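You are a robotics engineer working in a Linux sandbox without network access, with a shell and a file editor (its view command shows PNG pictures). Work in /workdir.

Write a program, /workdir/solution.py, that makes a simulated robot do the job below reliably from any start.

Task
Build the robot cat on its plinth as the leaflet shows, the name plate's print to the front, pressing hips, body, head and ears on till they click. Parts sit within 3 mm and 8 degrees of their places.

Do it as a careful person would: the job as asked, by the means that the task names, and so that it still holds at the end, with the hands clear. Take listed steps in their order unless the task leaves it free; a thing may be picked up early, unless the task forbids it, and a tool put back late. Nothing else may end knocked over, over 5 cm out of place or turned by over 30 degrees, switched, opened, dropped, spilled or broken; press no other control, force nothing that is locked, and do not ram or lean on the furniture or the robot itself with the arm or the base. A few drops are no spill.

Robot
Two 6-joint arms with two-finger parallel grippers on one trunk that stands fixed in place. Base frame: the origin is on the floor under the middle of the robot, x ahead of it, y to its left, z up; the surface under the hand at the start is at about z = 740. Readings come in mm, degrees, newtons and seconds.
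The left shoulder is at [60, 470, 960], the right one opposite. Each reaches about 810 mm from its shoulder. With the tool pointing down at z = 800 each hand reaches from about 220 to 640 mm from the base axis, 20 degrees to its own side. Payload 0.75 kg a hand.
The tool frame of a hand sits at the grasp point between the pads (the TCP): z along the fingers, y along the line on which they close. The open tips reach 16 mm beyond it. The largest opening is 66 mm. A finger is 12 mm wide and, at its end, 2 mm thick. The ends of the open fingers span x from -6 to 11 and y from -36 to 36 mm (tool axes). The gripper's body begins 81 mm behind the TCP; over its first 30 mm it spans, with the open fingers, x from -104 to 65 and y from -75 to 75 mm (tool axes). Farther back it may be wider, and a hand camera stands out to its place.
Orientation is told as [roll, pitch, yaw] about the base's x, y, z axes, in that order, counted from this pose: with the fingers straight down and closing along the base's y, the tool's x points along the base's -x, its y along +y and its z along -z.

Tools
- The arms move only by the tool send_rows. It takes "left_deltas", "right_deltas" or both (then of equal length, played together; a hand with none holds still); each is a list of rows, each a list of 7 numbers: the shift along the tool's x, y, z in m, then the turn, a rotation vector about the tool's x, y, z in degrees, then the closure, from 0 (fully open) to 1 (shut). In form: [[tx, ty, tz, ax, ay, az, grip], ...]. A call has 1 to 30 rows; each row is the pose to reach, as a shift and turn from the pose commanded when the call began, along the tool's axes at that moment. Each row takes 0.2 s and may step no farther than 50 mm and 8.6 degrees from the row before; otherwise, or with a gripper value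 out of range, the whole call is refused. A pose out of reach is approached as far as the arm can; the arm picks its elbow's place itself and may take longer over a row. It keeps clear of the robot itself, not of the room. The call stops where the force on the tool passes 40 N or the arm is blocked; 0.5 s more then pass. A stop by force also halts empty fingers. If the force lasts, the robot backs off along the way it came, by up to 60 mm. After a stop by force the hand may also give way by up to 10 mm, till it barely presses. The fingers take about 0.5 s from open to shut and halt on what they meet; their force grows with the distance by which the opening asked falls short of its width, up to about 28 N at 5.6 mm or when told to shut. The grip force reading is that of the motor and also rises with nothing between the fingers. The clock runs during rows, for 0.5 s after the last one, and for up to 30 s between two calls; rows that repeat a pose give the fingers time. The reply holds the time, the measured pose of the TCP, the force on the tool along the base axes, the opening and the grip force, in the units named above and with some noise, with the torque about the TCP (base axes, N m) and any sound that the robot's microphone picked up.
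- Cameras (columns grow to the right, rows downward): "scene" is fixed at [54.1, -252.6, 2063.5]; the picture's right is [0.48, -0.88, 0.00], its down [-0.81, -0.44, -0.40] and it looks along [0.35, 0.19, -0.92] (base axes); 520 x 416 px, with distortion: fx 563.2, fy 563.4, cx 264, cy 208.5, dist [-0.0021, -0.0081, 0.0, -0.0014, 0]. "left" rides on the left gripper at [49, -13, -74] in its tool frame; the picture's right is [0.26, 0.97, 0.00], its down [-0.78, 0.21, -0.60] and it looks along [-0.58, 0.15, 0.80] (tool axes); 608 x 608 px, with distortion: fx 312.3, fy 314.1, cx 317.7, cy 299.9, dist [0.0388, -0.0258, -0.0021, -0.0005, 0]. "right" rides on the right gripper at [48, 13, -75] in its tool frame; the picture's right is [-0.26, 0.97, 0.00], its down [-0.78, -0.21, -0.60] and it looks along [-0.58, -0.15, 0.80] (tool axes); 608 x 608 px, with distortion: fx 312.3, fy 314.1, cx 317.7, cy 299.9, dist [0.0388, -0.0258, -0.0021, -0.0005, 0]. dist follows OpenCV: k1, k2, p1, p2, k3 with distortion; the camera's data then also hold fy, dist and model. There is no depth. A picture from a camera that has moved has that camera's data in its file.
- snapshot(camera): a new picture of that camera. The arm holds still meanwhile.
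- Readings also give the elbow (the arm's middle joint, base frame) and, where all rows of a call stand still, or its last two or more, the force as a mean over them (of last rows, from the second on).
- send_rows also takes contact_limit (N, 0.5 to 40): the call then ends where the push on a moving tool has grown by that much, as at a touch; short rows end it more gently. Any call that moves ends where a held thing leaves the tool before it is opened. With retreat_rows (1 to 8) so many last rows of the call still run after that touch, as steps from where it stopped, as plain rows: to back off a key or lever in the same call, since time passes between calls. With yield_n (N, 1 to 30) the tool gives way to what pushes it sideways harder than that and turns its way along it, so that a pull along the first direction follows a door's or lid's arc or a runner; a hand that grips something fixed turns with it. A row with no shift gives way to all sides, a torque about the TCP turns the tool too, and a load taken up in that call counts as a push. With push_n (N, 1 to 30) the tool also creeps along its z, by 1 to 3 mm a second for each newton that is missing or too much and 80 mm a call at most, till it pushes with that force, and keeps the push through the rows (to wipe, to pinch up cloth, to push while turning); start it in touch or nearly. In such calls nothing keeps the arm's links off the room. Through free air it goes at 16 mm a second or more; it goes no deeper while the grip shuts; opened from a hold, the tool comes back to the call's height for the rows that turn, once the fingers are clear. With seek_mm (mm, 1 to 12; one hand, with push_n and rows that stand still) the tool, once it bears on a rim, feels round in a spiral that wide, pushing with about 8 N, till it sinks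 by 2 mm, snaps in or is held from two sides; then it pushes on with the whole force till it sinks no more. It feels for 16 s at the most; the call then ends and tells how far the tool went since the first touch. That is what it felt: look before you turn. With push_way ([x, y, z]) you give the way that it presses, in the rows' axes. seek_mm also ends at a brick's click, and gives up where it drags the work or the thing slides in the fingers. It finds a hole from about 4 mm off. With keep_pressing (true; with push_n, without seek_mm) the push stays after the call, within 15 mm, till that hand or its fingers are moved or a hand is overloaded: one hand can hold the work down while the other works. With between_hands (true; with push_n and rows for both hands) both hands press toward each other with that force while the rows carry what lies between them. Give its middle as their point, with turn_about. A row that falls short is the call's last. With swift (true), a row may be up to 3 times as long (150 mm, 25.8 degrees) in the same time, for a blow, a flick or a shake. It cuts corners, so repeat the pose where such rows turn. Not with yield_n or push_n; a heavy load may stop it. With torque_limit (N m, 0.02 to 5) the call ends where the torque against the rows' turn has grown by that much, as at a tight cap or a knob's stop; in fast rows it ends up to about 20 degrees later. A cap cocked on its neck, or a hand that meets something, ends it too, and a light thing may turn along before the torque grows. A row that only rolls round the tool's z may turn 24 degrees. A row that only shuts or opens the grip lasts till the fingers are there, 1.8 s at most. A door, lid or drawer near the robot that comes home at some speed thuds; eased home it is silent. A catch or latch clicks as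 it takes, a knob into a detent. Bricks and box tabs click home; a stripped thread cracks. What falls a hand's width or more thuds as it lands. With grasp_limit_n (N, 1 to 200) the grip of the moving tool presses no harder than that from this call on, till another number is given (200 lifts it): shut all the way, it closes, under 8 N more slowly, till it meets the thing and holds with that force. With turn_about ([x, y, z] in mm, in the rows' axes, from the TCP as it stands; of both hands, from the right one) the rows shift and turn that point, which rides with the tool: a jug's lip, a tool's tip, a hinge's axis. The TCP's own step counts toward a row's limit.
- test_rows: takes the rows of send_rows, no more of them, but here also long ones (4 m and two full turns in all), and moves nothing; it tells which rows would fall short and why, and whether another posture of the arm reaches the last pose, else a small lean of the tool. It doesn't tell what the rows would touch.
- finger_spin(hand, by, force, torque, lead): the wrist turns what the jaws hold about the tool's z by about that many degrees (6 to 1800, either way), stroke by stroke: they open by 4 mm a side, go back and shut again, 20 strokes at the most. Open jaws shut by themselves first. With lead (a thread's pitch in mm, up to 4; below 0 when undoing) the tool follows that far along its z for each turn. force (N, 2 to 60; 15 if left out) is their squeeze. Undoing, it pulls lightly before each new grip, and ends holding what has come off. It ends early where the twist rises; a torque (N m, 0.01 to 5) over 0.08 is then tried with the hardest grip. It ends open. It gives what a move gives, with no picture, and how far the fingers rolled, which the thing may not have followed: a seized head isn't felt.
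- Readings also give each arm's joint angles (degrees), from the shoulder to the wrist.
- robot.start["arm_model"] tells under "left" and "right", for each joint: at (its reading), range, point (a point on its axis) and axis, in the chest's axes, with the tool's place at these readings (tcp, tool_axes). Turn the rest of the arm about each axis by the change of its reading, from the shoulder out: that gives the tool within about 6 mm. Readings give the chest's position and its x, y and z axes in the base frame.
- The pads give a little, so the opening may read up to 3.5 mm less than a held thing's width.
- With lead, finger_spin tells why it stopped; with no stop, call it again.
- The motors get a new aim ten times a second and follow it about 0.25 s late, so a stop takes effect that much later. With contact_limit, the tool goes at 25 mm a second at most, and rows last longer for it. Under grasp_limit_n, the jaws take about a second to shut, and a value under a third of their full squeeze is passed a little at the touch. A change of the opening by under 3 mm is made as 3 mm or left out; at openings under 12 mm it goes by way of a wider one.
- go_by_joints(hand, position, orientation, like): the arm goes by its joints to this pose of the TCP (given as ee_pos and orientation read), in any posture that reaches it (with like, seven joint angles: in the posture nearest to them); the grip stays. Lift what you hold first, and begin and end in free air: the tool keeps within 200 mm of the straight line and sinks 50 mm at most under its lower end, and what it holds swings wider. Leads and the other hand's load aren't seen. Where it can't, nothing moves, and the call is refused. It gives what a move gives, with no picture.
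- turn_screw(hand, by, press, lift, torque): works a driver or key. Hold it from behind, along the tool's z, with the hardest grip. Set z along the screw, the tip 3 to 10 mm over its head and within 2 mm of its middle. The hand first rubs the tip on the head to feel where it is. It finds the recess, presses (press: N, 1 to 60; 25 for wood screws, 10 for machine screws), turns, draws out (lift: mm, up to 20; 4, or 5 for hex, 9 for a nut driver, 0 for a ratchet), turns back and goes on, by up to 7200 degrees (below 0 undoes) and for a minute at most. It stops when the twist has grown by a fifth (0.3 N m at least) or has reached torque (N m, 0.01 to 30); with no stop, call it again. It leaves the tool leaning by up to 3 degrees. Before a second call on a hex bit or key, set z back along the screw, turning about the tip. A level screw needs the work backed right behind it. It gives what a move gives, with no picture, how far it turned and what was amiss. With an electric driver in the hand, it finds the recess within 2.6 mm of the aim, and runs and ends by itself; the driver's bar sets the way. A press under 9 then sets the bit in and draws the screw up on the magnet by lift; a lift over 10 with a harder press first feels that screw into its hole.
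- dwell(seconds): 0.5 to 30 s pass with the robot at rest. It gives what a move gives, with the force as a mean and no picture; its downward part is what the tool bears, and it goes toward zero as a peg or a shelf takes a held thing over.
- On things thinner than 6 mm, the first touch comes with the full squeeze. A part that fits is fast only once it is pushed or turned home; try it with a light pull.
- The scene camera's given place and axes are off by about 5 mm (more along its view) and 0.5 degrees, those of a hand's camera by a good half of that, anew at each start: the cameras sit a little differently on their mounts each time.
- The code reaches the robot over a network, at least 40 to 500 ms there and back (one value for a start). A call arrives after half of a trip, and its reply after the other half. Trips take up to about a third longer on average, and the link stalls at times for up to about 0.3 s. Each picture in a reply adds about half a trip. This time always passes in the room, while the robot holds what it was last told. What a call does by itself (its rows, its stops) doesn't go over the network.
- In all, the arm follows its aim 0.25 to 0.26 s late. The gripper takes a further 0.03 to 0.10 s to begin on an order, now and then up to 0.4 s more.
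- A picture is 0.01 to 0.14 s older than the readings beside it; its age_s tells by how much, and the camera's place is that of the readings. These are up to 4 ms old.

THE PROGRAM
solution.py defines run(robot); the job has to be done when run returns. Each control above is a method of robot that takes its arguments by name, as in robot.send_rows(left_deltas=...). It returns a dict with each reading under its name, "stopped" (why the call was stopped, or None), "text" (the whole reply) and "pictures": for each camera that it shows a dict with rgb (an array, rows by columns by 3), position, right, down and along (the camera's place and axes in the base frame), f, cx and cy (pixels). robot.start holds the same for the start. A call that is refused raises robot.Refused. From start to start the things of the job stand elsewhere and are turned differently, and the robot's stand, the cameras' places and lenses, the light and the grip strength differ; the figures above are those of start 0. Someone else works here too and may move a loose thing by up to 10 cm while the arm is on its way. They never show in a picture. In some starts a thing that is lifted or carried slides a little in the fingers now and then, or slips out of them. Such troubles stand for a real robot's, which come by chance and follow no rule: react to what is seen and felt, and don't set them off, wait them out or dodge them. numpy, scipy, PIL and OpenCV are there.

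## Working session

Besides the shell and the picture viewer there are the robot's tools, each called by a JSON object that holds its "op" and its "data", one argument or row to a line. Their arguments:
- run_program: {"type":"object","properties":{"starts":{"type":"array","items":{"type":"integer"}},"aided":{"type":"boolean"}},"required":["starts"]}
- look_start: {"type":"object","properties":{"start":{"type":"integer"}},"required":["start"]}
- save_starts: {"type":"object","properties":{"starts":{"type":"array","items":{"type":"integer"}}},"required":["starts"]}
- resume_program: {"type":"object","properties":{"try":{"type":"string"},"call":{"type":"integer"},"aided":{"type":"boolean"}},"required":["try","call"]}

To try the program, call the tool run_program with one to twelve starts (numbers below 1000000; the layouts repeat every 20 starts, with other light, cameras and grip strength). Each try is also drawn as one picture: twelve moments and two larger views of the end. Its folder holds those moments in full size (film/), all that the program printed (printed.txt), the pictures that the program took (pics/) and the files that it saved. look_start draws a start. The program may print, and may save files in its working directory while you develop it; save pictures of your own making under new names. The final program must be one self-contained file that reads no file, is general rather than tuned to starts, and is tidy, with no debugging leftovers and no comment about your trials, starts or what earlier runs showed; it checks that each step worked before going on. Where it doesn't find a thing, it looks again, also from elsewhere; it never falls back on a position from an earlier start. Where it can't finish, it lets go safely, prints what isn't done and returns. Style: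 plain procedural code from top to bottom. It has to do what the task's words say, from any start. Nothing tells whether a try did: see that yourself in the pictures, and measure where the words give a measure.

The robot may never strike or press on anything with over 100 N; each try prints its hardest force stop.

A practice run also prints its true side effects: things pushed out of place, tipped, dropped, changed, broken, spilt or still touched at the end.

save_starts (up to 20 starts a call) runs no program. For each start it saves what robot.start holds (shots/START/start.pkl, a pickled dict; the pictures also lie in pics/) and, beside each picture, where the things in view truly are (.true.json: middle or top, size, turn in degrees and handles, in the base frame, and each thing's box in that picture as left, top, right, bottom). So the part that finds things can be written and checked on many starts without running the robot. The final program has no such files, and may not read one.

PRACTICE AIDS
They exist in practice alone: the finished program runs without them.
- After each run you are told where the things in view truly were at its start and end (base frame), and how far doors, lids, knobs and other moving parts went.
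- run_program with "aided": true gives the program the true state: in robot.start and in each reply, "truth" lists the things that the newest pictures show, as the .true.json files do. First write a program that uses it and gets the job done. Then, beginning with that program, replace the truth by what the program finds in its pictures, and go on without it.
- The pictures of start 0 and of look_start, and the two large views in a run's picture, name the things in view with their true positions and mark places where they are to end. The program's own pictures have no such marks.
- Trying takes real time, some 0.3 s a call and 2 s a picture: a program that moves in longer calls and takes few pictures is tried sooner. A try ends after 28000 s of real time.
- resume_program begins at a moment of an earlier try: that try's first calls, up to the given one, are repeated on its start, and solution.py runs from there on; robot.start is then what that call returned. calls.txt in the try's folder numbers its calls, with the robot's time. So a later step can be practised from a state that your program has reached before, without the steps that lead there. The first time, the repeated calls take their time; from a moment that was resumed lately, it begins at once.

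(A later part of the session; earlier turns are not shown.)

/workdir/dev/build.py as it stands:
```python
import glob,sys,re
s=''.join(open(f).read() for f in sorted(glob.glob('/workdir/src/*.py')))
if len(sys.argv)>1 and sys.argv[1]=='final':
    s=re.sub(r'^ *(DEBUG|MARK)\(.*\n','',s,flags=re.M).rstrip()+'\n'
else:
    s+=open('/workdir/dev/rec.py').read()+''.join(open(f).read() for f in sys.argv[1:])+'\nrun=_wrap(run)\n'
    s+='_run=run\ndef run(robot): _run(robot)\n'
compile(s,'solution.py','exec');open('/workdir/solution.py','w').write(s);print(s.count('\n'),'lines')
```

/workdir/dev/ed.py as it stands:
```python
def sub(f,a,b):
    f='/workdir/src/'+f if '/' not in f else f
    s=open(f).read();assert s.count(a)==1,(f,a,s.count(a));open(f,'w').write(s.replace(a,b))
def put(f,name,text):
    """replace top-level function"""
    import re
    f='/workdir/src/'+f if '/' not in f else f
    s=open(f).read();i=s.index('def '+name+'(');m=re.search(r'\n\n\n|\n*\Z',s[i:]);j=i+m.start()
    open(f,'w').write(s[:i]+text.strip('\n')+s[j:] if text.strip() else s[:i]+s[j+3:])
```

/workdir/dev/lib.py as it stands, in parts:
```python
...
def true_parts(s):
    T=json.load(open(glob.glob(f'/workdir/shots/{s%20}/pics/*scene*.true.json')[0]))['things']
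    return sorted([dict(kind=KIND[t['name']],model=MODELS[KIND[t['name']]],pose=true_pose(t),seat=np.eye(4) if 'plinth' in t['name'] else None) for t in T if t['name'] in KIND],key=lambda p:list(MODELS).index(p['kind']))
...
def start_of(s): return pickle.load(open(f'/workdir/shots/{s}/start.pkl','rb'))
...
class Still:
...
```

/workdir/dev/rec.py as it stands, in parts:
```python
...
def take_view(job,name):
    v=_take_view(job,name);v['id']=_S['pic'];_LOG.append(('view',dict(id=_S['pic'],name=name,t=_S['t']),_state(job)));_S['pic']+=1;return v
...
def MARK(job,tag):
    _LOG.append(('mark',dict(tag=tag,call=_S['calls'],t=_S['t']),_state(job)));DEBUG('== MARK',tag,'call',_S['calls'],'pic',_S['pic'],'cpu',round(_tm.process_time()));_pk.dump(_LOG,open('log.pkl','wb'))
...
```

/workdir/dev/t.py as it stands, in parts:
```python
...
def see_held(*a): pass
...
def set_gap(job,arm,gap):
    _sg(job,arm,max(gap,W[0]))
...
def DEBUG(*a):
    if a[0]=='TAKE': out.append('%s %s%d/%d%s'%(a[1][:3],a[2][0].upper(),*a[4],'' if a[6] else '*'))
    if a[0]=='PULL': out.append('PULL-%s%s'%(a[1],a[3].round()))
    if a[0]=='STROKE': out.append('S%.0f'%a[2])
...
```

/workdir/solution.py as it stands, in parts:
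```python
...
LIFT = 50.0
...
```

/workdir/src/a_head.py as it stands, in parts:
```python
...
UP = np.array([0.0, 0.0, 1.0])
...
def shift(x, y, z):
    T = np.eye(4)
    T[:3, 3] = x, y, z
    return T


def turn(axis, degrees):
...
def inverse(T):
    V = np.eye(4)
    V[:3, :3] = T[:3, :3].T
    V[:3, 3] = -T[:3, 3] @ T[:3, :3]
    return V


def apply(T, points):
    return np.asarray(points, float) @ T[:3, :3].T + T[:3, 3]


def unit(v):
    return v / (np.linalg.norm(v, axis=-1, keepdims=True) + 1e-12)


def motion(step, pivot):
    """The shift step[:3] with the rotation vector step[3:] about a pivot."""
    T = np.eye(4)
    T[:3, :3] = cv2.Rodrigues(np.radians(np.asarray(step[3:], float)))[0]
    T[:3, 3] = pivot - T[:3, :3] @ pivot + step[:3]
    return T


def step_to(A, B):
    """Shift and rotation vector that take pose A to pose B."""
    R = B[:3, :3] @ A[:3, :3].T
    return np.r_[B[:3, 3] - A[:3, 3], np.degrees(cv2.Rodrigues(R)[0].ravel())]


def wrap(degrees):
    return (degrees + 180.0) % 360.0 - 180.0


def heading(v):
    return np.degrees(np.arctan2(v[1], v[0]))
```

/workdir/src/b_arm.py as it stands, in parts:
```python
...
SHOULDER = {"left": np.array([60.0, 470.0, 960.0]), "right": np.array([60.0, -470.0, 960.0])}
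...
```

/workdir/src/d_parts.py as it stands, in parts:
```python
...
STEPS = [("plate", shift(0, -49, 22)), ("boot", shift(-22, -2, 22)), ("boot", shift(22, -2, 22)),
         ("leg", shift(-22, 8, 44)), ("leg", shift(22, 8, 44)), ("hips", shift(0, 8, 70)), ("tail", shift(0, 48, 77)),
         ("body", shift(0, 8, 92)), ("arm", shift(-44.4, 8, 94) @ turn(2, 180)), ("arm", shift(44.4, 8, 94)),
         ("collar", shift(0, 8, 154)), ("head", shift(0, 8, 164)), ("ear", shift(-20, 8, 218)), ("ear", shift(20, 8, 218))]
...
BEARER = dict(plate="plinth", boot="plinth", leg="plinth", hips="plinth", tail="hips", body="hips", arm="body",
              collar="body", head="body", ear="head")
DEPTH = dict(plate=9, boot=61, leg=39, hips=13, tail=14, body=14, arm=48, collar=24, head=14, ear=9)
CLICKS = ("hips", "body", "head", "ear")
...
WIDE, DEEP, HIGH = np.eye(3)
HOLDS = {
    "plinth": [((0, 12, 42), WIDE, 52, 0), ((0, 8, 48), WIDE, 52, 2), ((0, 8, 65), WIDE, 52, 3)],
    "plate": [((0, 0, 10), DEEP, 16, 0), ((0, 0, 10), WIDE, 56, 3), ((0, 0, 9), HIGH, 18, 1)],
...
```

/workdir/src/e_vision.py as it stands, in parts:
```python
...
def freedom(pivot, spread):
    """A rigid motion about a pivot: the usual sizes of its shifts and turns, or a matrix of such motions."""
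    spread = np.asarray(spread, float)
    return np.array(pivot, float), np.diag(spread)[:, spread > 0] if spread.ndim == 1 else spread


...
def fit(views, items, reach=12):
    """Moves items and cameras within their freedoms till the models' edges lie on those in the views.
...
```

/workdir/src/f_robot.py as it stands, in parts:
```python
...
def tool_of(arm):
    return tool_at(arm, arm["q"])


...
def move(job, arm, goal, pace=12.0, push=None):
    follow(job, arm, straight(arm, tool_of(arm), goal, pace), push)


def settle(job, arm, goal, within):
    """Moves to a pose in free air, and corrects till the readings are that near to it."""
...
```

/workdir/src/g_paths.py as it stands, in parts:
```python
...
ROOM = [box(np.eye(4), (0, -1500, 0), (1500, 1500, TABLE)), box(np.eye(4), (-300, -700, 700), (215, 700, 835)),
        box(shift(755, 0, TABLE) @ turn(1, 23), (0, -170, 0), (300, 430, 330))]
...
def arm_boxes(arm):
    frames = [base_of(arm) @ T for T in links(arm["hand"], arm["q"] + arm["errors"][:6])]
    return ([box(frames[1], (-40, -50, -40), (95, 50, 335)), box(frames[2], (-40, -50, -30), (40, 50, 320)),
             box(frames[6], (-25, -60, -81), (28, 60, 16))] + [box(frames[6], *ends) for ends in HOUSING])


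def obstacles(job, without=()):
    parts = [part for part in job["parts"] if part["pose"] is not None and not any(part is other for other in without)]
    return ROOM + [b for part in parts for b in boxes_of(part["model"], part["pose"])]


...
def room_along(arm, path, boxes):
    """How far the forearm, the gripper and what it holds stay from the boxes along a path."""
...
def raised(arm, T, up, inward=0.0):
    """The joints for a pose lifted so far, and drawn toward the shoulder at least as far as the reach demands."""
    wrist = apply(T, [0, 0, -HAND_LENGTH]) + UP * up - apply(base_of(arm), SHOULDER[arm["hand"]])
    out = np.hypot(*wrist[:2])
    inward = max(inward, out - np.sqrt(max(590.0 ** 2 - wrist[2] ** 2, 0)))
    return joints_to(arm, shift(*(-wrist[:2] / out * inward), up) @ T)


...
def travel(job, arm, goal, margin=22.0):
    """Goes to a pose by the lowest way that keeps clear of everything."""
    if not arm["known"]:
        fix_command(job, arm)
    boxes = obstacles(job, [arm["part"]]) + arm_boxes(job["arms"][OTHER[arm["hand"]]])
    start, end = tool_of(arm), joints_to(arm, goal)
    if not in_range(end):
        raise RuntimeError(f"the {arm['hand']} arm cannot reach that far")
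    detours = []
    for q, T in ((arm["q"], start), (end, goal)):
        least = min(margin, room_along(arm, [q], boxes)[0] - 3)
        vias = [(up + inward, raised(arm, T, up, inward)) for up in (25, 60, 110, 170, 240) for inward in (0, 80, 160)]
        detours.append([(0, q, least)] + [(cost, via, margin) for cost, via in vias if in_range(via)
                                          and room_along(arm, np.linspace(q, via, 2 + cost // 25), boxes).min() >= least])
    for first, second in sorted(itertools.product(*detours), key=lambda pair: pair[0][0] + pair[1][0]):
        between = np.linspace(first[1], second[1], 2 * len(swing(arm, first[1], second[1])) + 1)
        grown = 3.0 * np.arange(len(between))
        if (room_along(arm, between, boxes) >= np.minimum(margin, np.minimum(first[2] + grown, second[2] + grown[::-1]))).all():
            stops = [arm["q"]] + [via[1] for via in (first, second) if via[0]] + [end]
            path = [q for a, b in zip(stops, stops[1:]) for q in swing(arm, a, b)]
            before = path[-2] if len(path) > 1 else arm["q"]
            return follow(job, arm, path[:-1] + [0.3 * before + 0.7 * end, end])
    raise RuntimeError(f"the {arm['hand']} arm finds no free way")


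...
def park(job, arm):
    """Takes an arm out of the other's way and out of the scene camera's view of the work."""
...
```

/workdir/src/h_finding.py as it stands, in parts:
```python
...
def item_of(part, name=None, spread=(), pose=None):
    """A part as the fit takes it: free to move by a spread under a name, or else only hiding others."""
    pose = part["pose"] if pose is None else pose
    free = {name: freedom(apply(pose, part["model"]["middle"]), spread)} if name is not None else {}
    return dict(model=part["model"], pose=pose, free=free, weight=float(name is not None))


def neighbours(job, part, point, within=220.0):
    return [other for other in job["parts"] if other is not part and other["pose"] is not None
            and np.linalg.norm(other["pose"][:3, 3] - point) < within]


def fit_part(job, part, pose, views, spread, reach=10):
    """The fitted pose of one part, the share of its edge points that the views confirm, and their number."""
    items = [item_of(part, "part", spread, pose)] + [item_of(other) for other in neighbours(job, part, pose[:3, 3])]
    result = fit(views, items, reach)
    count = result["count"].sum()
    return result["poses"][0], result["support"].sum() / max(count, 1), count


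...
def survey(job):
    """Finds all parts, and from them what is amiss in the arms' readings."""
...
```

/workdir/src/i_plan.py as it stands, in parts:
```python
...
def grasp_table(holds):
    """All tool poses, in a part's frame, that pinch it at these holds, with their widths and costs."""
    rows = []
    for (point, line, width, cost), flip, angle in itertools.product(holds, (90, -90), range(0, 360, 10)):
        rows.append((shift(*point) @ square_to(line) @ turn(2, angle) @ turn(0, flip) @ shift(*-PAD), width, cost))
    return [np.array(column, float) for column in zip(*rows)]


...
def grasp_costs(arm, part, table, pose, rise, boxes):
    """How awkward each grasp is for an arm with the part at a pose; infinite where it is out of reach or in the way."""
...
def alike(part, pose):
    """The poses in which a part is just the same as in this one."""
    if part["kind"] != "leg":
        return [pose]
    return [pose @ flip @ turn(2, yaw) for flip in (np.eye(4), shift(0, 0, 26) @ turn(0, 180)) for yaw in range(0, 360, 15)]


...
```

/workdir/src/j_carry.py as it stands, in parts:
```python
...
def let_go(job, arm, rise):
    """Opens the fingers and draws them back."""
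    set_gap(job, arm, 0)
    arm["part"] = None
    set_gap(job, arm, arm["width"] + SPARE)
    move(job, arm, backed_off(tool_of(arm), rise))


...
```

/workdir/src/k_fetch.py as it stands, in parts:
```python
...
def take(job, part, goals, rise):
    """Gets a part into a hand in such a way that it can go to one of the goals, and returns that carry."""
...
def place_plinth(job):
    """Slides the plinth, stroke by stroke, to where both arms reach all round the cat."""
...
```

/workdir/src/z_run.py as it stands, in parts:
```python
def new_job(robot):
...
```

```bash
cd /workdir && cat > dev/t2.py <<'E'
import sys;sys.argv=['','4']
exec(open('/workdir/dev/t.py').read())
arm=job['arms']['right'];print(tool_of(arm),arm['gap'],arm['q'])
boxes=obstacles(job)+arm_boxes(job['arms']['left'])
print([round(room_along(arm,[raised(arm,tool_of(arm),u)],boxes)[0],1) for u in range(0,100,10)])
for s in (5,9,12,17,19,2):
    job=new_job(Still(start_of(s)));job['parts']=P=true_parts(s);p=P[0];a=job['arms']['right'];d=p['pose'][:2,3]-SHOULDER['right'][:2]
    print(s,p['pose'][:2,3],np.linalg.norm(d),heading(p['pose'][:,1]),heading(d))
    for h in [((0,12,42),WIDE,52,0),((0,8,48),WIDE,52,0),((0,8,65),WIDE,52,0),((22,8,50),WIDE,8,0),((22,8,50),DEEP,8,0),((22,8,50),unit(np.array([1,1.,0])),11,0),((22,8,50),unit(np.array([1,-1.,0])),11,0)]:
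        T=grasp_table([h]);r=[]
        for B in (ROOM[:1],ROOM,obstacles(job,[p])):
            c=grasp_costs(a,p,T,p['pose'],LIFT,B);k=c.argmin();r.append('---' if np.isinf(c[k]) else 't%2.0f'%np.degrees(np.arccos(-T[0][k][2,2]*.9999)))
        print('   ',h[0],h[1],r)
E
python dev/t2.py
```

```text
4 7 217 boo L0/0 S2 S1 S1 pla L0/0 boo L0/0 boo R0/0 leg L0/0 leg R0/0 hip L40/40 tai R10/10 bod L10/10 FAIL the right arm finds no free way
[[ -0.98   0.01   0.17 431.49]
 [  0.01   1.    -0.     1.66]
 [ -0.17  -0.    -0.98 868.86]
 [  0.     0.     0.     1.  ]] 33.0 [54.5  55.25 37.9  -8.31 81.21 56.2 ]
[np.float64(10.9), np.float64(9.1), np.float64(7.2), np.float64(5.9), np.float64(6.5), np.float64(14.1), np.float64(23.8), np.float64(33.8), np.float64(40.0), np.float64(40.0)]
5 [595. -58.] 675.2547667362297 -22.000000000000004 37.59963262868712
    (0, 12, 42) [1. 0. 0.] ['---', '---', '---']
    (0, 8, 48) [1. 0. 0.] ['---', '---', '---']
    (0, 8, 65) [1. 0. 0.] ['---', '---', '---']
    (22, 8, 50) [1. 0. 0.] ['---', '---', '---']
    (22, 8, 50) [0. 1. 0.] ['t30', 't30', 't30']
    (22, 8, 50) [0.71 0.71 0.  ] ['t30', 't30', 't30']
    (22, 8, 50) [ 0.71 -0.71  0.  ] ['---', '---', '---']
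9 [579. -79.] 649.8015081546056 -33.0 36.99334173202923
    (0, 12, 42) [1. 0. 0.] ['---', '---', '---']
    (0, 8, 48) [1. 0. 0.] ['---', '---', '---']
    (0, 8, 65) [1. 0. 0.] ['---', '---', '---']
    (22, 8, 50) [1. 0. 0.] ['---', '---', '---']
    (22, 8, 50) [0. 1. 0.] ['t20', 't20', 't20']
    (22, 8, 50) [0.71 0.71 0.  ] ['t20', 't20', 't20']
    (22, 8, 50) [ 0.71 -0.71  0.  ] ['---', '---', '---']
12 [620. -99.] 671.74474318747 -23.000000000000004 33.52447324857696
    (0, 12, 42) [1. 0. 0.] ['---', '---', '---']
    (0, 8, 48) [1. 0. 0.] ['---', '---', '---']
    (0, 8, 65) [1. 0. 0.] ['---', '---', '---']
    (22, 8, 50) [1. 0. 0.] ['---', '---', '---']
    (22, 8, 50) [0. 1. 0.] ['t30', 't30', 't30']
    (22, 8, 50) [0.71 0.71 0.  ] ['t30', 't30', 't30']
    (22, 8, 50) [ 0.71 -0.71  0.  ] ['---', '---', '---']
17 [553. -66.] 637.3892060585903 -22.000000000000004 39.333680002666746
    (0, 12, 42) [1. 0. 0.] ['---', '---', '---']
    (0, 8, 48) [1. 0. 0.] ['---', '---', '---']
    (0, 8, 65) [1. 0. 0.] ['t40', 't40', 't40']
    (22, 8, 50) [1. 0. 0.] ['t30', 't30', 't30']
    (22, 8, 50) [0. 1. 0.] ['t20', 't20', 't20']
    (22, 8, 50) [0.71 0.71 0.  ] ['t20', 't20', 't20']
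    (22, 8, 50) [ 0.71 -0.71  0.  ] ['---', '---', '---']
19 [577. -92.] 640.4474997999446 -26.999999999999993 36.17207599896042
    (0, 12, 42) [1. 0. 0.] ['---', '---', '---']
    (0, 8, 48) [1. 0. 0.] ['---', '---', '---']
    (0, 8, 65) [1. 0. 0.] ['---', '---', '---']
    (22, 8, 50) [1. 0. 0.] ['t30', 't30', 't30']
    (22, 8, 50) [0. 1. 0.] ['t20', 't20', 't20']
    (22, 8, 50) [0.71 0.71 0.  ] ['t20', 't20', 't20']
    (22, 8, 50) [ 0.71 -0.71  0.  ] ['---', '---', '---']
2 [574. -42.] 668.8647097881603 -4.000000000000002 39.783635496279835
    (0, 12, 42) [1. 0. 0.] ['t50', 't50', 't50']
    (0, 8, 48) [1. 0. 0.] ['t40', 't40', 't40']
    (0, 8, 65) [1. 0. 0.] ['t40', 't40', 't40']
    (22, 8, 50) [1. 0. 0.] ['t30', 't30', 't30']
    (22, 8, 50) [0. 1. 0.] ['t40', 't40', 't40']
    (22, 8, 50) [0.71 0.71 0.  ] ['t30', 't30', 't30']
    (22, 8, 50) [ 0.71 -0.71  0.  ] ['---', '---', '---']
```

```bash
cd /workdir && python - <<'E'
exec(open('/workdir/dev/ed.py').read())
sub('d_parts.py','[((0, 12, 42), WIDE, 52, 0), ((0, 8, 48), WIDE, 52, 2), ((0, 8, 65), WIDE, 52, 3)]','''[((0, 12, 42), WIDE, 52, 0), ((0, 8, 50), WIDE, 52, 2), ((-22, 8, 50), DEEP, 8, 1), ((22, 8, 50), DEEP, 8, 2),
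               ((22, 8, 50), WIDE, 8, 4)]''')
sub('g_paths.py','''.min() >= least])''','''.min()
                                          >= (least if inward else min(least, 2))])''')
sub('g_paths.py','''vias = [(up + inward, raised(arm, T, up, inward)) for up in (25, 60, 110, 170, 240) for inward in (0, 80, 160)]''','''vias = [(up + inward, inward, raised(arm, T, up, inward)) for up in (25, 60, 110, 170, 240) for inward in (0, 80, 160)]''')
sub('g_paths.py','for cost, via in vias','for cost, inward, via in vias')
E
cat > src/l_build.py <<'E'
# ---------------------------------------------------------------- putting parts on

HOVER = 12.0


def stack_of(job):
    return [part for part in job["parts"] if part["seat"] is not None]


def see_stack(job, view, kind, seat, own=()):
    """Fits the plinth with all that is on it to a view, most closely what bears this kind of part.

    Returns the seat's pose as this view has it, and the fit of one more item that moves with the stack.
    """
    plinth, stack = job["plinth"], stack_of(job)
    free = {"stack": freedom((plinth["pose"] @ seat)[:3, 3], (2.5, 2.5, 0.6, 0.3, 0.3, 1.5))}
    items = [dict(item_of(part), free=free, weight=1.0 if part["kind"] == BEARER[kind] else 0.25) for part in stack]
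    items += [item_of(part) for part in neighbours(job, None, plinth["pose"][:3, 3], 300.0) if part["seat"] is None]
    result = fit([view], items, 14)
    share = result["support"].sum() / max(result["count"].sum(), 1)
    change = step_to(plinth["pose"] @ seat, result["poses"][0] @ seat)
    DEBUG("stack", change, round(share, 2), result["count"].sum(), "pic", view["id"])
    if share < 0.45:
        raise RuntimeError("the plinth is not where it was")
    flat = motion(change * [1, 1, 0, 0, 0, 1], free["stack"][0]) @ plinth["pose"]
    for part in stack:
        part["pose"] = flat @ part["seat"]
    return result["poses"][0] @ seat


def engage(job, arm, seat):
    """Brings the held part onto the tip of its peg, and returns the tool pose at which it will be home."""
    kind = arm["part"]["kind"]
    depth = DEPTH[kind]
    for offset in ((0, 0), (0, 0), (1.5, 0), (-1.5, 0), (0, 1.5), (0, -1.5)):
        view = take_view(job, arm["hand"])
        see_held(job, arm, view)
        home = shift(*offset, 0) @ see_stack(job, view, kind, seat) @ inverse(arm["hold"])
        settle(job, arm, shift(0, 0, depth + 3) @ home, 0.8)
        DEBUG("above", step_to(shift(0, 0, depth + 3) @ home, tool_of(arm)))
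        move(job, arm, shift(0, 0, depth - 5) @ home, 2.5, -3.0 * UP)
        sunk = home[2, 3] + depth - tool_of(arm)[2, 3]
        DEBUG("tried", step_to(shift(0, 0, depth) @ home, tool_of(arm)))
        if sunk > 3.5:
            return home
        move(job, arm, shift(0, 0, depth + HOVER) @ home)
    raise RuntimeError(f"the {kind} does not find its peg")


def put_on(job, part, seat):
    kind, plinth = part["kind"], job["plinth"]
    carry = take(job, part, alike(part, plinth["pose"] @ seat), DEPTH[kind] + HOVER + 5)
    arm, seat = carry["arm"], inverse(plinth["pose"]) @ carry["end"]
    travel(job, arm, shift(0, 0, DEPTH[kind] + HOVER) @ carry["end"] @ inverse(arm["hold"]))
    MARK(job, "hover " + kind)
    job["clicked"] = False
    home = engage(job, arm, seat)
    for force in (5, 12, 20, 28):
        here = tool_of(arm)
        move(job, arm, shift(0, 0, min(home[2, 3] - here[2, 3], -2)) @ here, 5.0, -force * UP)
        DEBUG("pushed", force, step_to(home, tool_of(arm)), job["clicked"], _LOG[-2][2][arm["hand"] + "_contact_force"])
        if job["clicked"] or kind not in CLICKS and tool_of(arm)[2, 3] < home[2, 3] + 1.5:
            break
    set_gap(job, arm, 0)
    DEBUG("relaxed", step_to(home, tool_of(arm)))
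    view = take_view(job, arm["hand"])
    see_held(job, arm, view)
    DEBUG("seat error", step_to(see_stack(job, view, kind, seat), part["pose"]))
    let_go(job, arm, 25)
    part.update(pose=plinth["pose"] @ seat)
    view = take_view(job, arm["hand"])
    at = see_stack(job, view, kind, seat)
    pose, share, count = fit_part(job, part, at, [view], (0.4, 0.4, 3, 1, 1, 2), 16)
    DEBUG("SEATED", kind, step_to(at, pose), round(share, 2), count, TRUE(job, part, seat))
    part["seat"] = seat


def add_part(job, kind, seat):
    """Puts on the loose part of a kind that lies most to the seat's side."""
    loose = [part for part in job["parts"] if part["kind"] == kind and part["seat"] is None]
    put_on(job, max(loose, key=lambda part: seat[0, 3] * apply(inverse(job["plinth"]["pose"]), part["pose"][:3, 3])[0]), seat)


E
cat >> dev/rec.py <<'E'
_NAMES={'plinth':'weighted plinth','boot':'robot boot','leg':'ribbed leg','arm':'robot arm','tail':'cat tail','collar':'bell collar','plate':'name plate','hips':'hip block','body':'robot body','head':'cat head','ear':'cat ear'}
def TRUE(job,part,seat):
    T=_S['truth'] or [];c=[t for t in T if t['name']==_NAMES[part['kind']]];p=[t for t in T if 'plinth' in t['name']]
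    if not c or not p: return None
    t=min(c,key=lambda t:np.linalg.norm(t['centre']-part['pose'][:3,3]));p=p[0]
    xy=apply(inverse(shift(*p['centre'][:2],740)@turn(2,p['yaw'])@seat),[*t['centre'][:2],t['foot_top_z'][0]])
    return 'TRUE %s yaw %.0f tilt %s plinth %s %s'%(xy,wrap(t['yaw']-p['yaw']-heading(seat[:,0])),t['tilt'],p['centre'][:2],p['yaw'])
E
cat > dev/ex7.py <<'E'
def run(robot):
    job=new_job(robot)
    survey(job)
    MARK(job,'surveyed')
    place_plinth(job)
    for kind,seat in STEPS:
        MARK(job,'next '+kind)
        add_part(job,kind,seat)
    for arm in job['arms'].values(): park(job,arm)
E
python dev/t.py; python dev/build.py dev/ex7.py
```

```text
0 11 398 ear L0/0 boo L0/0 leg R0/0 S1 S1 S1 pla L0/0 boo L0/0 boo R0/0 leg R10/10 leg R0/0 hip L40/40 tai R10/10 bod L20/20 arm L20/20 arm R20/20 col R10/10 hea R30/30 ear L10/10 ear R10/10
1 12 483 ear L0/0 boo R10/10 arm L0/0 leg L30/30 S2 S1 S1 S1 pla L0/0 boo R0/0 boo R0/0 leg L0/0 leg R10/10 PULL-hips[-62. -33.] PULL-hips[-70.   8.] hip L20/20 tai R10/10 bod L10/10 arm L20/20 arm R20/20 col R20/20 hea R40/40 ear L10/10 ear R10/10
2 13 437 boo L0/0 boo R0/0 S6 S2 S1 pla L0/0 boo L0/0 boo R0/0 arm L0/0 hip L20/20 leg L50/50 leg R0/0 hip L20/20 tai R10/10 bod L10/10 arm L20/20 arm R20/20 col R10/10 hea R20/20 ear L10/10 ear R10/10
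3 14 427 leg R10/10 boo R0/0 boo L0/0 S4 S1 S1 pla L0/0 boo L0/0 boo R0/0 leg R10/10 leg R0/0 PULL-hips[-29.   9.] hip L40/40 tai R10/10 bod L10/10 arm L20/20 arm R20/20 col R10/10 hea R20/20 ear L20/20 ear R10/10
4 10 363 boo L0/0 S2 S1 S1 pla L0/0 boo L0/0 boo R0/0 leg L0/0 leg R0/0 hip L40/40 tai R10/10 bod L10/10 arm L20/20 arm R20/20 col R10/10 hea R20/20 ear L10/10 ear R10/10
5 12 432 leg L0/0 boo R10/10 S6 S3 S1 pla L0/0 boo R0/0 boo R0/0 leg L0/0 leg R0/0 PULL-hips[-61. -35.] hip L40/40 tai R10/10 bod L20/20 arm L20/20 arm R20/20 col R10/10 hea R20/20 ear L10/10 ear R10/10
6 11 419 ear L0/0 boo L0/0 leg L20/20 S2 S1 S1 pla L0/0 boo L0/0 boo R10/10 leg L0/0 leg R0/0 PULL-hips[-68. -15.] hip L20/20 tai R10/10 bod L10/10 arm L20/20 arm R20/20 col R10/10 hea R20/20 ear L10/10 ear R10/10
7 12 459 boo R0/0 boo R0/0 leg L10/10 S1 S1 S1 pla L0/0 boo R0/0 boo R0/0 leg L0/0 leg R0/0 PULL-hips[-10.  69.] hip L30/30 tai R10/10 bod L10/10 arm L20/20 arm R20/20 col R10/10 hea R10/10* hea R10/10 ear L10/10 ear R10/10
8 13 423 boo L0/0 leg R0/0 leg L20/20 S4 S1 S1 pla L0/0 boo L0/0 boo R0/0 leg L0/0 leg R0/0 hip L50/50 tai R10/10 bod L10/10 arm L20/20 arm R20/20 col R10/10 hea R20/20 ear L10/10 ear R10/10
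9 10 391 leg R0/0 boo L10/10 S4 S3 S1 pla L0/0 boo L0/0 boo R0/0 leg R10/10 leg R0/0 hip L30/30 tai R10/10 bod L10/10 arm L20/20 arm R20/20 col R10/10 hea R30/30 ear L10/10 ear R10/10
10 10 429 boo R0/0 boo L0/0 arm L10/10 S4 S1 S1 pla L0/0 boo L0/0 boo R0/0 leg L20/20 leg R0/0 PULL-hips[-58.  39.] hip L20/20 tai R10/10 bod L10/10 arm L20/20 arm R20/20 col R10/10 hea R30/30 ear L10/10 ear R10/10
11 11 404 ear L0/0 boo L10/10 S2 S1 S1 pla L0/0 boo L0/0 boo R0/0 leg L20/20 leg R0/0 PULL-hips[-63. -31.] hip L40/40 tai R10/10 bod L10/10 arm L20/20 arm R20/20 col R10/10 hea R30/30 ear L10/10 ear R10/10
12 14 451 boo L0/0 arm L0/0 leg R0/0 leg L20/20 S6 S3 S1 S1 pla L0/0 boo L0/0 boo R0/0 leg L0/0 leg R0/0 hip L40/40 tai R10/10 bod L10/10 arm L10/10 arm R20/20 col R10/10 hea R20/20 ear L10/10 ear R10/10
13 12 435 boo R0/0 leg L10/10 ear L10/10 S1 S1 pla L0/0 boo R40/40 boo R0/0 leg L10/10 leg R0/0 hip L20/20 tai R10/10 bod L20/20 arm L20/20 arm R20/20 col R10/10 hea R30/30 ear L0/0* ear L20/20 ear R10/10
14 13 471 boo R0/0 boo L0/0 leg R0/0 PULL-hips[-19.  23.] PULL-hips[-13.  69.] hip L20/20 S2 S1 S1 pla L0/0 boo L0/0 boo R0/0 leg L20/20 leg R0/0 hip L10/10 tai R10/10 bod L20/20 arm L20/20 arm R20/20 col R10/10 hea R30/30 ear L20/20 ear R10/10
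15 11 410 boo L10/10 leg L10/10 S2 S1 S1 pla L0/0 boo L0/0 boo R0/0 leg L0/0 leg R0/0 PULL-hips[ 4. 50.] hip L30/30 tai R10/10 bod L10/10 arm L20/20 arm R20/20 col R10/10 hea R20/20 ear L10/10 ear R10/10
16 9 411 boo L10/10 S0 S1 S1 pla L0/0 boo L0/0 boo R0/0 leg L20/20 leg R20/20 PULL-hips[-70.   6.] hip L30/30 tai R10/10 bod L10/10 arm L20/20 arm R20/20 col R10/10 hea R40/40* hea R10/10 ear L10/10 ear R10/10
17 11 403 boo R0/0 S4 arm L0/0 S2 S1 pla L0/0 boo R0/0 boo R0/0 leg L20/20 leg R0/0 hip L40/40 tai R10/10 bod L10/10 arm L20/20 arm R10/10 col R10/10 hea R20/20 ear L10/10 ear R10/10
18 12 409 boo R10/10 arm L0/0 S5 S2 S1 pla L0/0 boo R0/0 boo R0/0 leg L10/10 leg R0/0 hip L50/50 tai R10/10 bod L10/10 arm L20/20 arm R20/20 col R10/10 hea R40/40 ear L20/20 ear R10/10
19 12 418 boo R0/0 boo L0/0 S4 S2 S1 pla L0/0 boo L0/0 boo R0/0 leg L20/20 leg R0/0 hip L40/40 tai R10/10 bod L30/30 arm L20/20 arm R20/20 col R10/10 hea R40/40* hea R10/10 ear L20/20 ear R10/10
1539 lines
```

{"op": "run_program", "data": {
  "starts": [4,9,16],
  "aided": true
}}

```text
start 4: the program ran to its end; ended at 395 s after 219 calls; force stops 1, the hardest at 48 N; side effects: robot hips is still touched; picture: runs/009_start4/film.png
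truly, at the start (base frame, mm): weighted plinth middle [583.0, -60.0, 781.0], turned -69.0 degrees; robot boot middle [416.0, 15.0, 751.0], turned -86.0 degrees; ribbed leg middle [511.0, 104.0, 753.0], turned -89.0 degrees; robot arm middle [525.0, 150.0, 768.0], turned 88.0 degrees; robot boot middle [377.0, -181.0, 751.0], turned -125.0 degrees; ribbed leg middle [533.0, -208.0, 753.0], turned -82.0 degrees; robot arm middle [473.0, -237.0, 768.0], turned -65.0 degrees; cat tail middle [367.0, -382.0, 774.0], turned -51.0 degrees; bell collar middle [631.0, -383.0, 745.0], turned -96.0 degrees; name plate middle [370.0, 227.0, 749.0], turned -62.0 degrees; hip block middle [671.0, 120.0, 758.0], turned -95.0 degrees; robot body middle [576.0, 260.0, 783.0], turned -60.0 degrees; cat head middle [672.0, -268.0, 771.0], turned -68.0 degrees; cat ear middle [395.0, 157.0, 757.0], turned -61.0 degrees; cat ear middle [510.0, -298.0, 757.0], turned -121.0 degrees
truly, at the end (base frame, mm): weighted plinth middle [391.0, 1.0, 781.0], turned -90.0 degrees; robot boot middle [390.0, 23.0, 773.0], turned -90.0 degrees; ribbed leg middle [399.0, 24.0, 797.0], turned -52.0 degrees; robot arm middle [525.0, 150.0, 768.0], turned 88.0 degrees; robot boot middle [390.0, -21.0, 773.0], turned -89.0 degrees; ribbed leg middle [399.0, -22.0, 797.0], turned -60.0 degrees; robot arm middle [473.0, -237.0, 768.0], turned -65.0 degrees; cat tail middle [367.0, -382.0, 774.0], turned -51.0 degrees; bell collar middle [631.0, -383.0, 745.0], turned -96.0 degrees; name plate middle [343.0, 1.0, 771.0], turned -90.0 degrees; hip block middle [415.0, 1.0, 828.0], turned -90.0 degrees; robot body middle [576.0, 260.0, 783.0], turned -60.0 degrees; cat head middle [672.0, -268.0,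 771.0], turned -68.0 degrees; cat ear middle [395.0, 157.0, 757.0], turned -61.0 degrees; cat ear middle [510.0, -298.0, 757.0], turned -121.0 degrees
d
    try: _send(job,arm,commands)
         ~~~~~^^^^^^^^^^^^^^^^^^
  File "solution.py", line 660, in send
    raise RuntimeError(f"the {hand} arm was stopped: {reply['stopped'] or 'out of reach'}")
RuntimeError: the left arm was stopped: stopped in row 4 (left hand): the force on the tool passed its limit at 48 N (the readings are from after the stop); the commanded pose is now the measured one

start 9: the program ran to its end; ended at 400 s after 226 calls; force stops 1, the hardest at 41 N; side effects: robot hips is still touched; picture: runs/009_start9/film.png
truly, at the start (base frame, mm): weighted plinth middle [579.0, -79.0, 781.0], turned -123.0 degrees; robot boot middle [504.0, 81.0, 751.0], turned -94.0 degrees; ribbed leg middle [428.0, -34.0, 753.0], turned -112.0 degrees; robot arm middle [589.0, 121.0, 768.0], turned 103.0 degrees; robot boot middle [369.0, -148.0, 751.0], turned -89.0 degrees; ribbed leg middle [601.0, -222.0, 753.0], turned -102.0 degrees; robot arm middle [470.0, -229.0, 768.0], turned -121.0 degrees; cat tail middle [567.0, -358.0, 774.0], turned -52.0 degrees; bell collar middle [580.0, -289.0, 745.0], turned -80.0 degrees; name plate middle [361.0, 123.0, 749.0], turned -126.0 degrees; hip block middle [675.0, 140.0, 758.0], turned -105.0 degrees; robot body middle [572.0, 250.0, 783.0], turned -115.0 degrees; cat head middle [685.0, -241.0, 771.0], turned -78.0 degrees; cat ear middle [434.0, 175.0, 757.0], turned -96.0 degrees; cat ear middle [462.0, -277.0, 757.0], turned -75.0 degrees
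truly, at the end (base frame, mm): weighted plinth middle [400.0, -8.0, 781.0], turned -92.0 degrees; robot boot middle [399.0, 14.0, 773.0], turned -92.0 degrees; ribbed leg middle [408.0, -31.0, 797.0], turned -121.0 degrees; robot arm middle [589.0, 121.0, 768.0], turned 103.0 degrees; robot boot middle [397.0, -30.0, 773.0], turned -92.0 degrees; ribbed leg middle [409.0, 13.0, 797.0], turned -66.0 degrees; robot arm middle [470.0, -229.0, 768.0], turned -121.0 degrees; cat tail middle [567.0, -358.0, 774.0], turned -52.0 degrees; bell collar middle [580.0, -289.0, 745.0], turned -80.0 degrees; name plate middle [351.0, -6.0, 771.0], turned -93.0 degrees; hip block middle [423.0, -9.0, 828.0], turned -92.0 degrees; robot body middle [572.0, 250.0, 783.0], turned -115.0 degrees; cat head middle [685.0, -241.0, 771.0], turned -78.0 degrees; cat ear middle [434.0, 175.0, 757.0], turned -96.0 degrees; cat ear middle [462.0, -277.0, 757.0], turned -75.0 degrees
d
    try: _send(job,arm,commands)
         ~~~~~^^^^^^^^^^^^^^^^^^
  File "solution.py", line 660, in send
    raise RuntimeError(f"the {hand} arm was stopped: {reply['stopped'] or 'out of reach'}")
RuntimeError: the left arm was stopped: stopped in row 4 (left hand): the force on the tool passed its limit at 41 N (the readings are from after the stop); the commanded pose is now the measured one

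start 16: the program ran to its end; ended at 361 s after 214 calls; force stops 1, the hardest at 48 N; side effects: robot hips is still touched; picture: runs/009_start16/film.png
truly, at the start (base frame, mm): weighted plinth middle [538.0, -104.0, 781.0], turned -69.0 degrees; robot boot middle [482.0, 68.0, 751.0], turned -102.0 degrees; ribbed leg middle [567.0, 81.0, 753.0], turned -105.0 degrees; robot arm middle [582.0, 188.0, 768.0], turned 82.0 degrees; robot boot middle [362.0, -170.0, 751.0], turned -78.0 degrees; ribbed leg middle [660.0, -261.0, 753.0], turned -116.0 degrees; robot arm middle [636.0, -310.0, 768.0], turned -90.0 degrees; cat tail middle [424.0, -340.0, 774.0], turned -66.0 degrees; bell collar middle [566.0, -352.0, 745.0], turned -44.0 degrees; name plate middle [363.0, 187.0, 749.0], turned -100.0 degrees; hip block middle [661.0, 62.0, 758.0], turned -94.0 degrees; robot body middle [573.0, 283.0, 783.0], turned -72.0 degrees; cat head middle [739.0, -269.0, 771.0], turned -92.0 degrees; cat ear middle [500.0, 154.0, 757.0], turned -89.0 degrees; cat ear middle [613.0, -259.0, 757.0], turned -89.0 degrees
truly, at the end (base frame, mm): weighted plinth middle [392.0, 1.0, 781.0], turned -91.0 degrees; robot boot middle [391.0, 23.0, 773.0], turned -92.0 degrees; ribbed leg middle [401.0, 23.0, 797.0], turned -124.0 degrees; robot arm middle [582.0, 188.0, 768.0], turned 82.0 degrees; robot boot middle [389.0, -21.0, 773.0], turned -91.0 degrees; ribbed leg middle [400.0, -21.0, 797.0], turned -14.0 degrees; robot arm middle [636.0, -310.0, 768.0], turned -90.0 degrees; cat tail middle [424.0, -340.0, 774.0], turned -66.0 degrees; bell collar middle [566.0, -352.0, 745.0], turned -44.0 degrees; name plate middle [343.0, 2.0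, 771.0], turned -91.0 degrees; hip block middle [415.0, 1.0, 828.0], turned -91.0 degrees; robot body middle [573.0, 283.0, 783.0], turned -72.0 degrees; cat head middle [739.0, -269.0, 771.0], turned -92.0 degrees; cat ear middle [500.0, 154.0, 757.0], turned -89.0 degrees; cat ear middle [613.0, -259.0, 757.0], turned -89.0 degrees
d
    try: _send(job,arm,commands)
         ~~~~~^^^^^^^^^^^^^^^^^^
  File "solution.py", line 660, in send
    raise RuntimeError(f"the {hand} arm was stopped: {reply['stopped'] or 'out of reach'}")
RuntimeError: the left arm was stopped: stopped in row 1 (left hand): the force on the tool passed its limit at 48 N (the readings are from after the stop); the commanded pose is now the measured one
```

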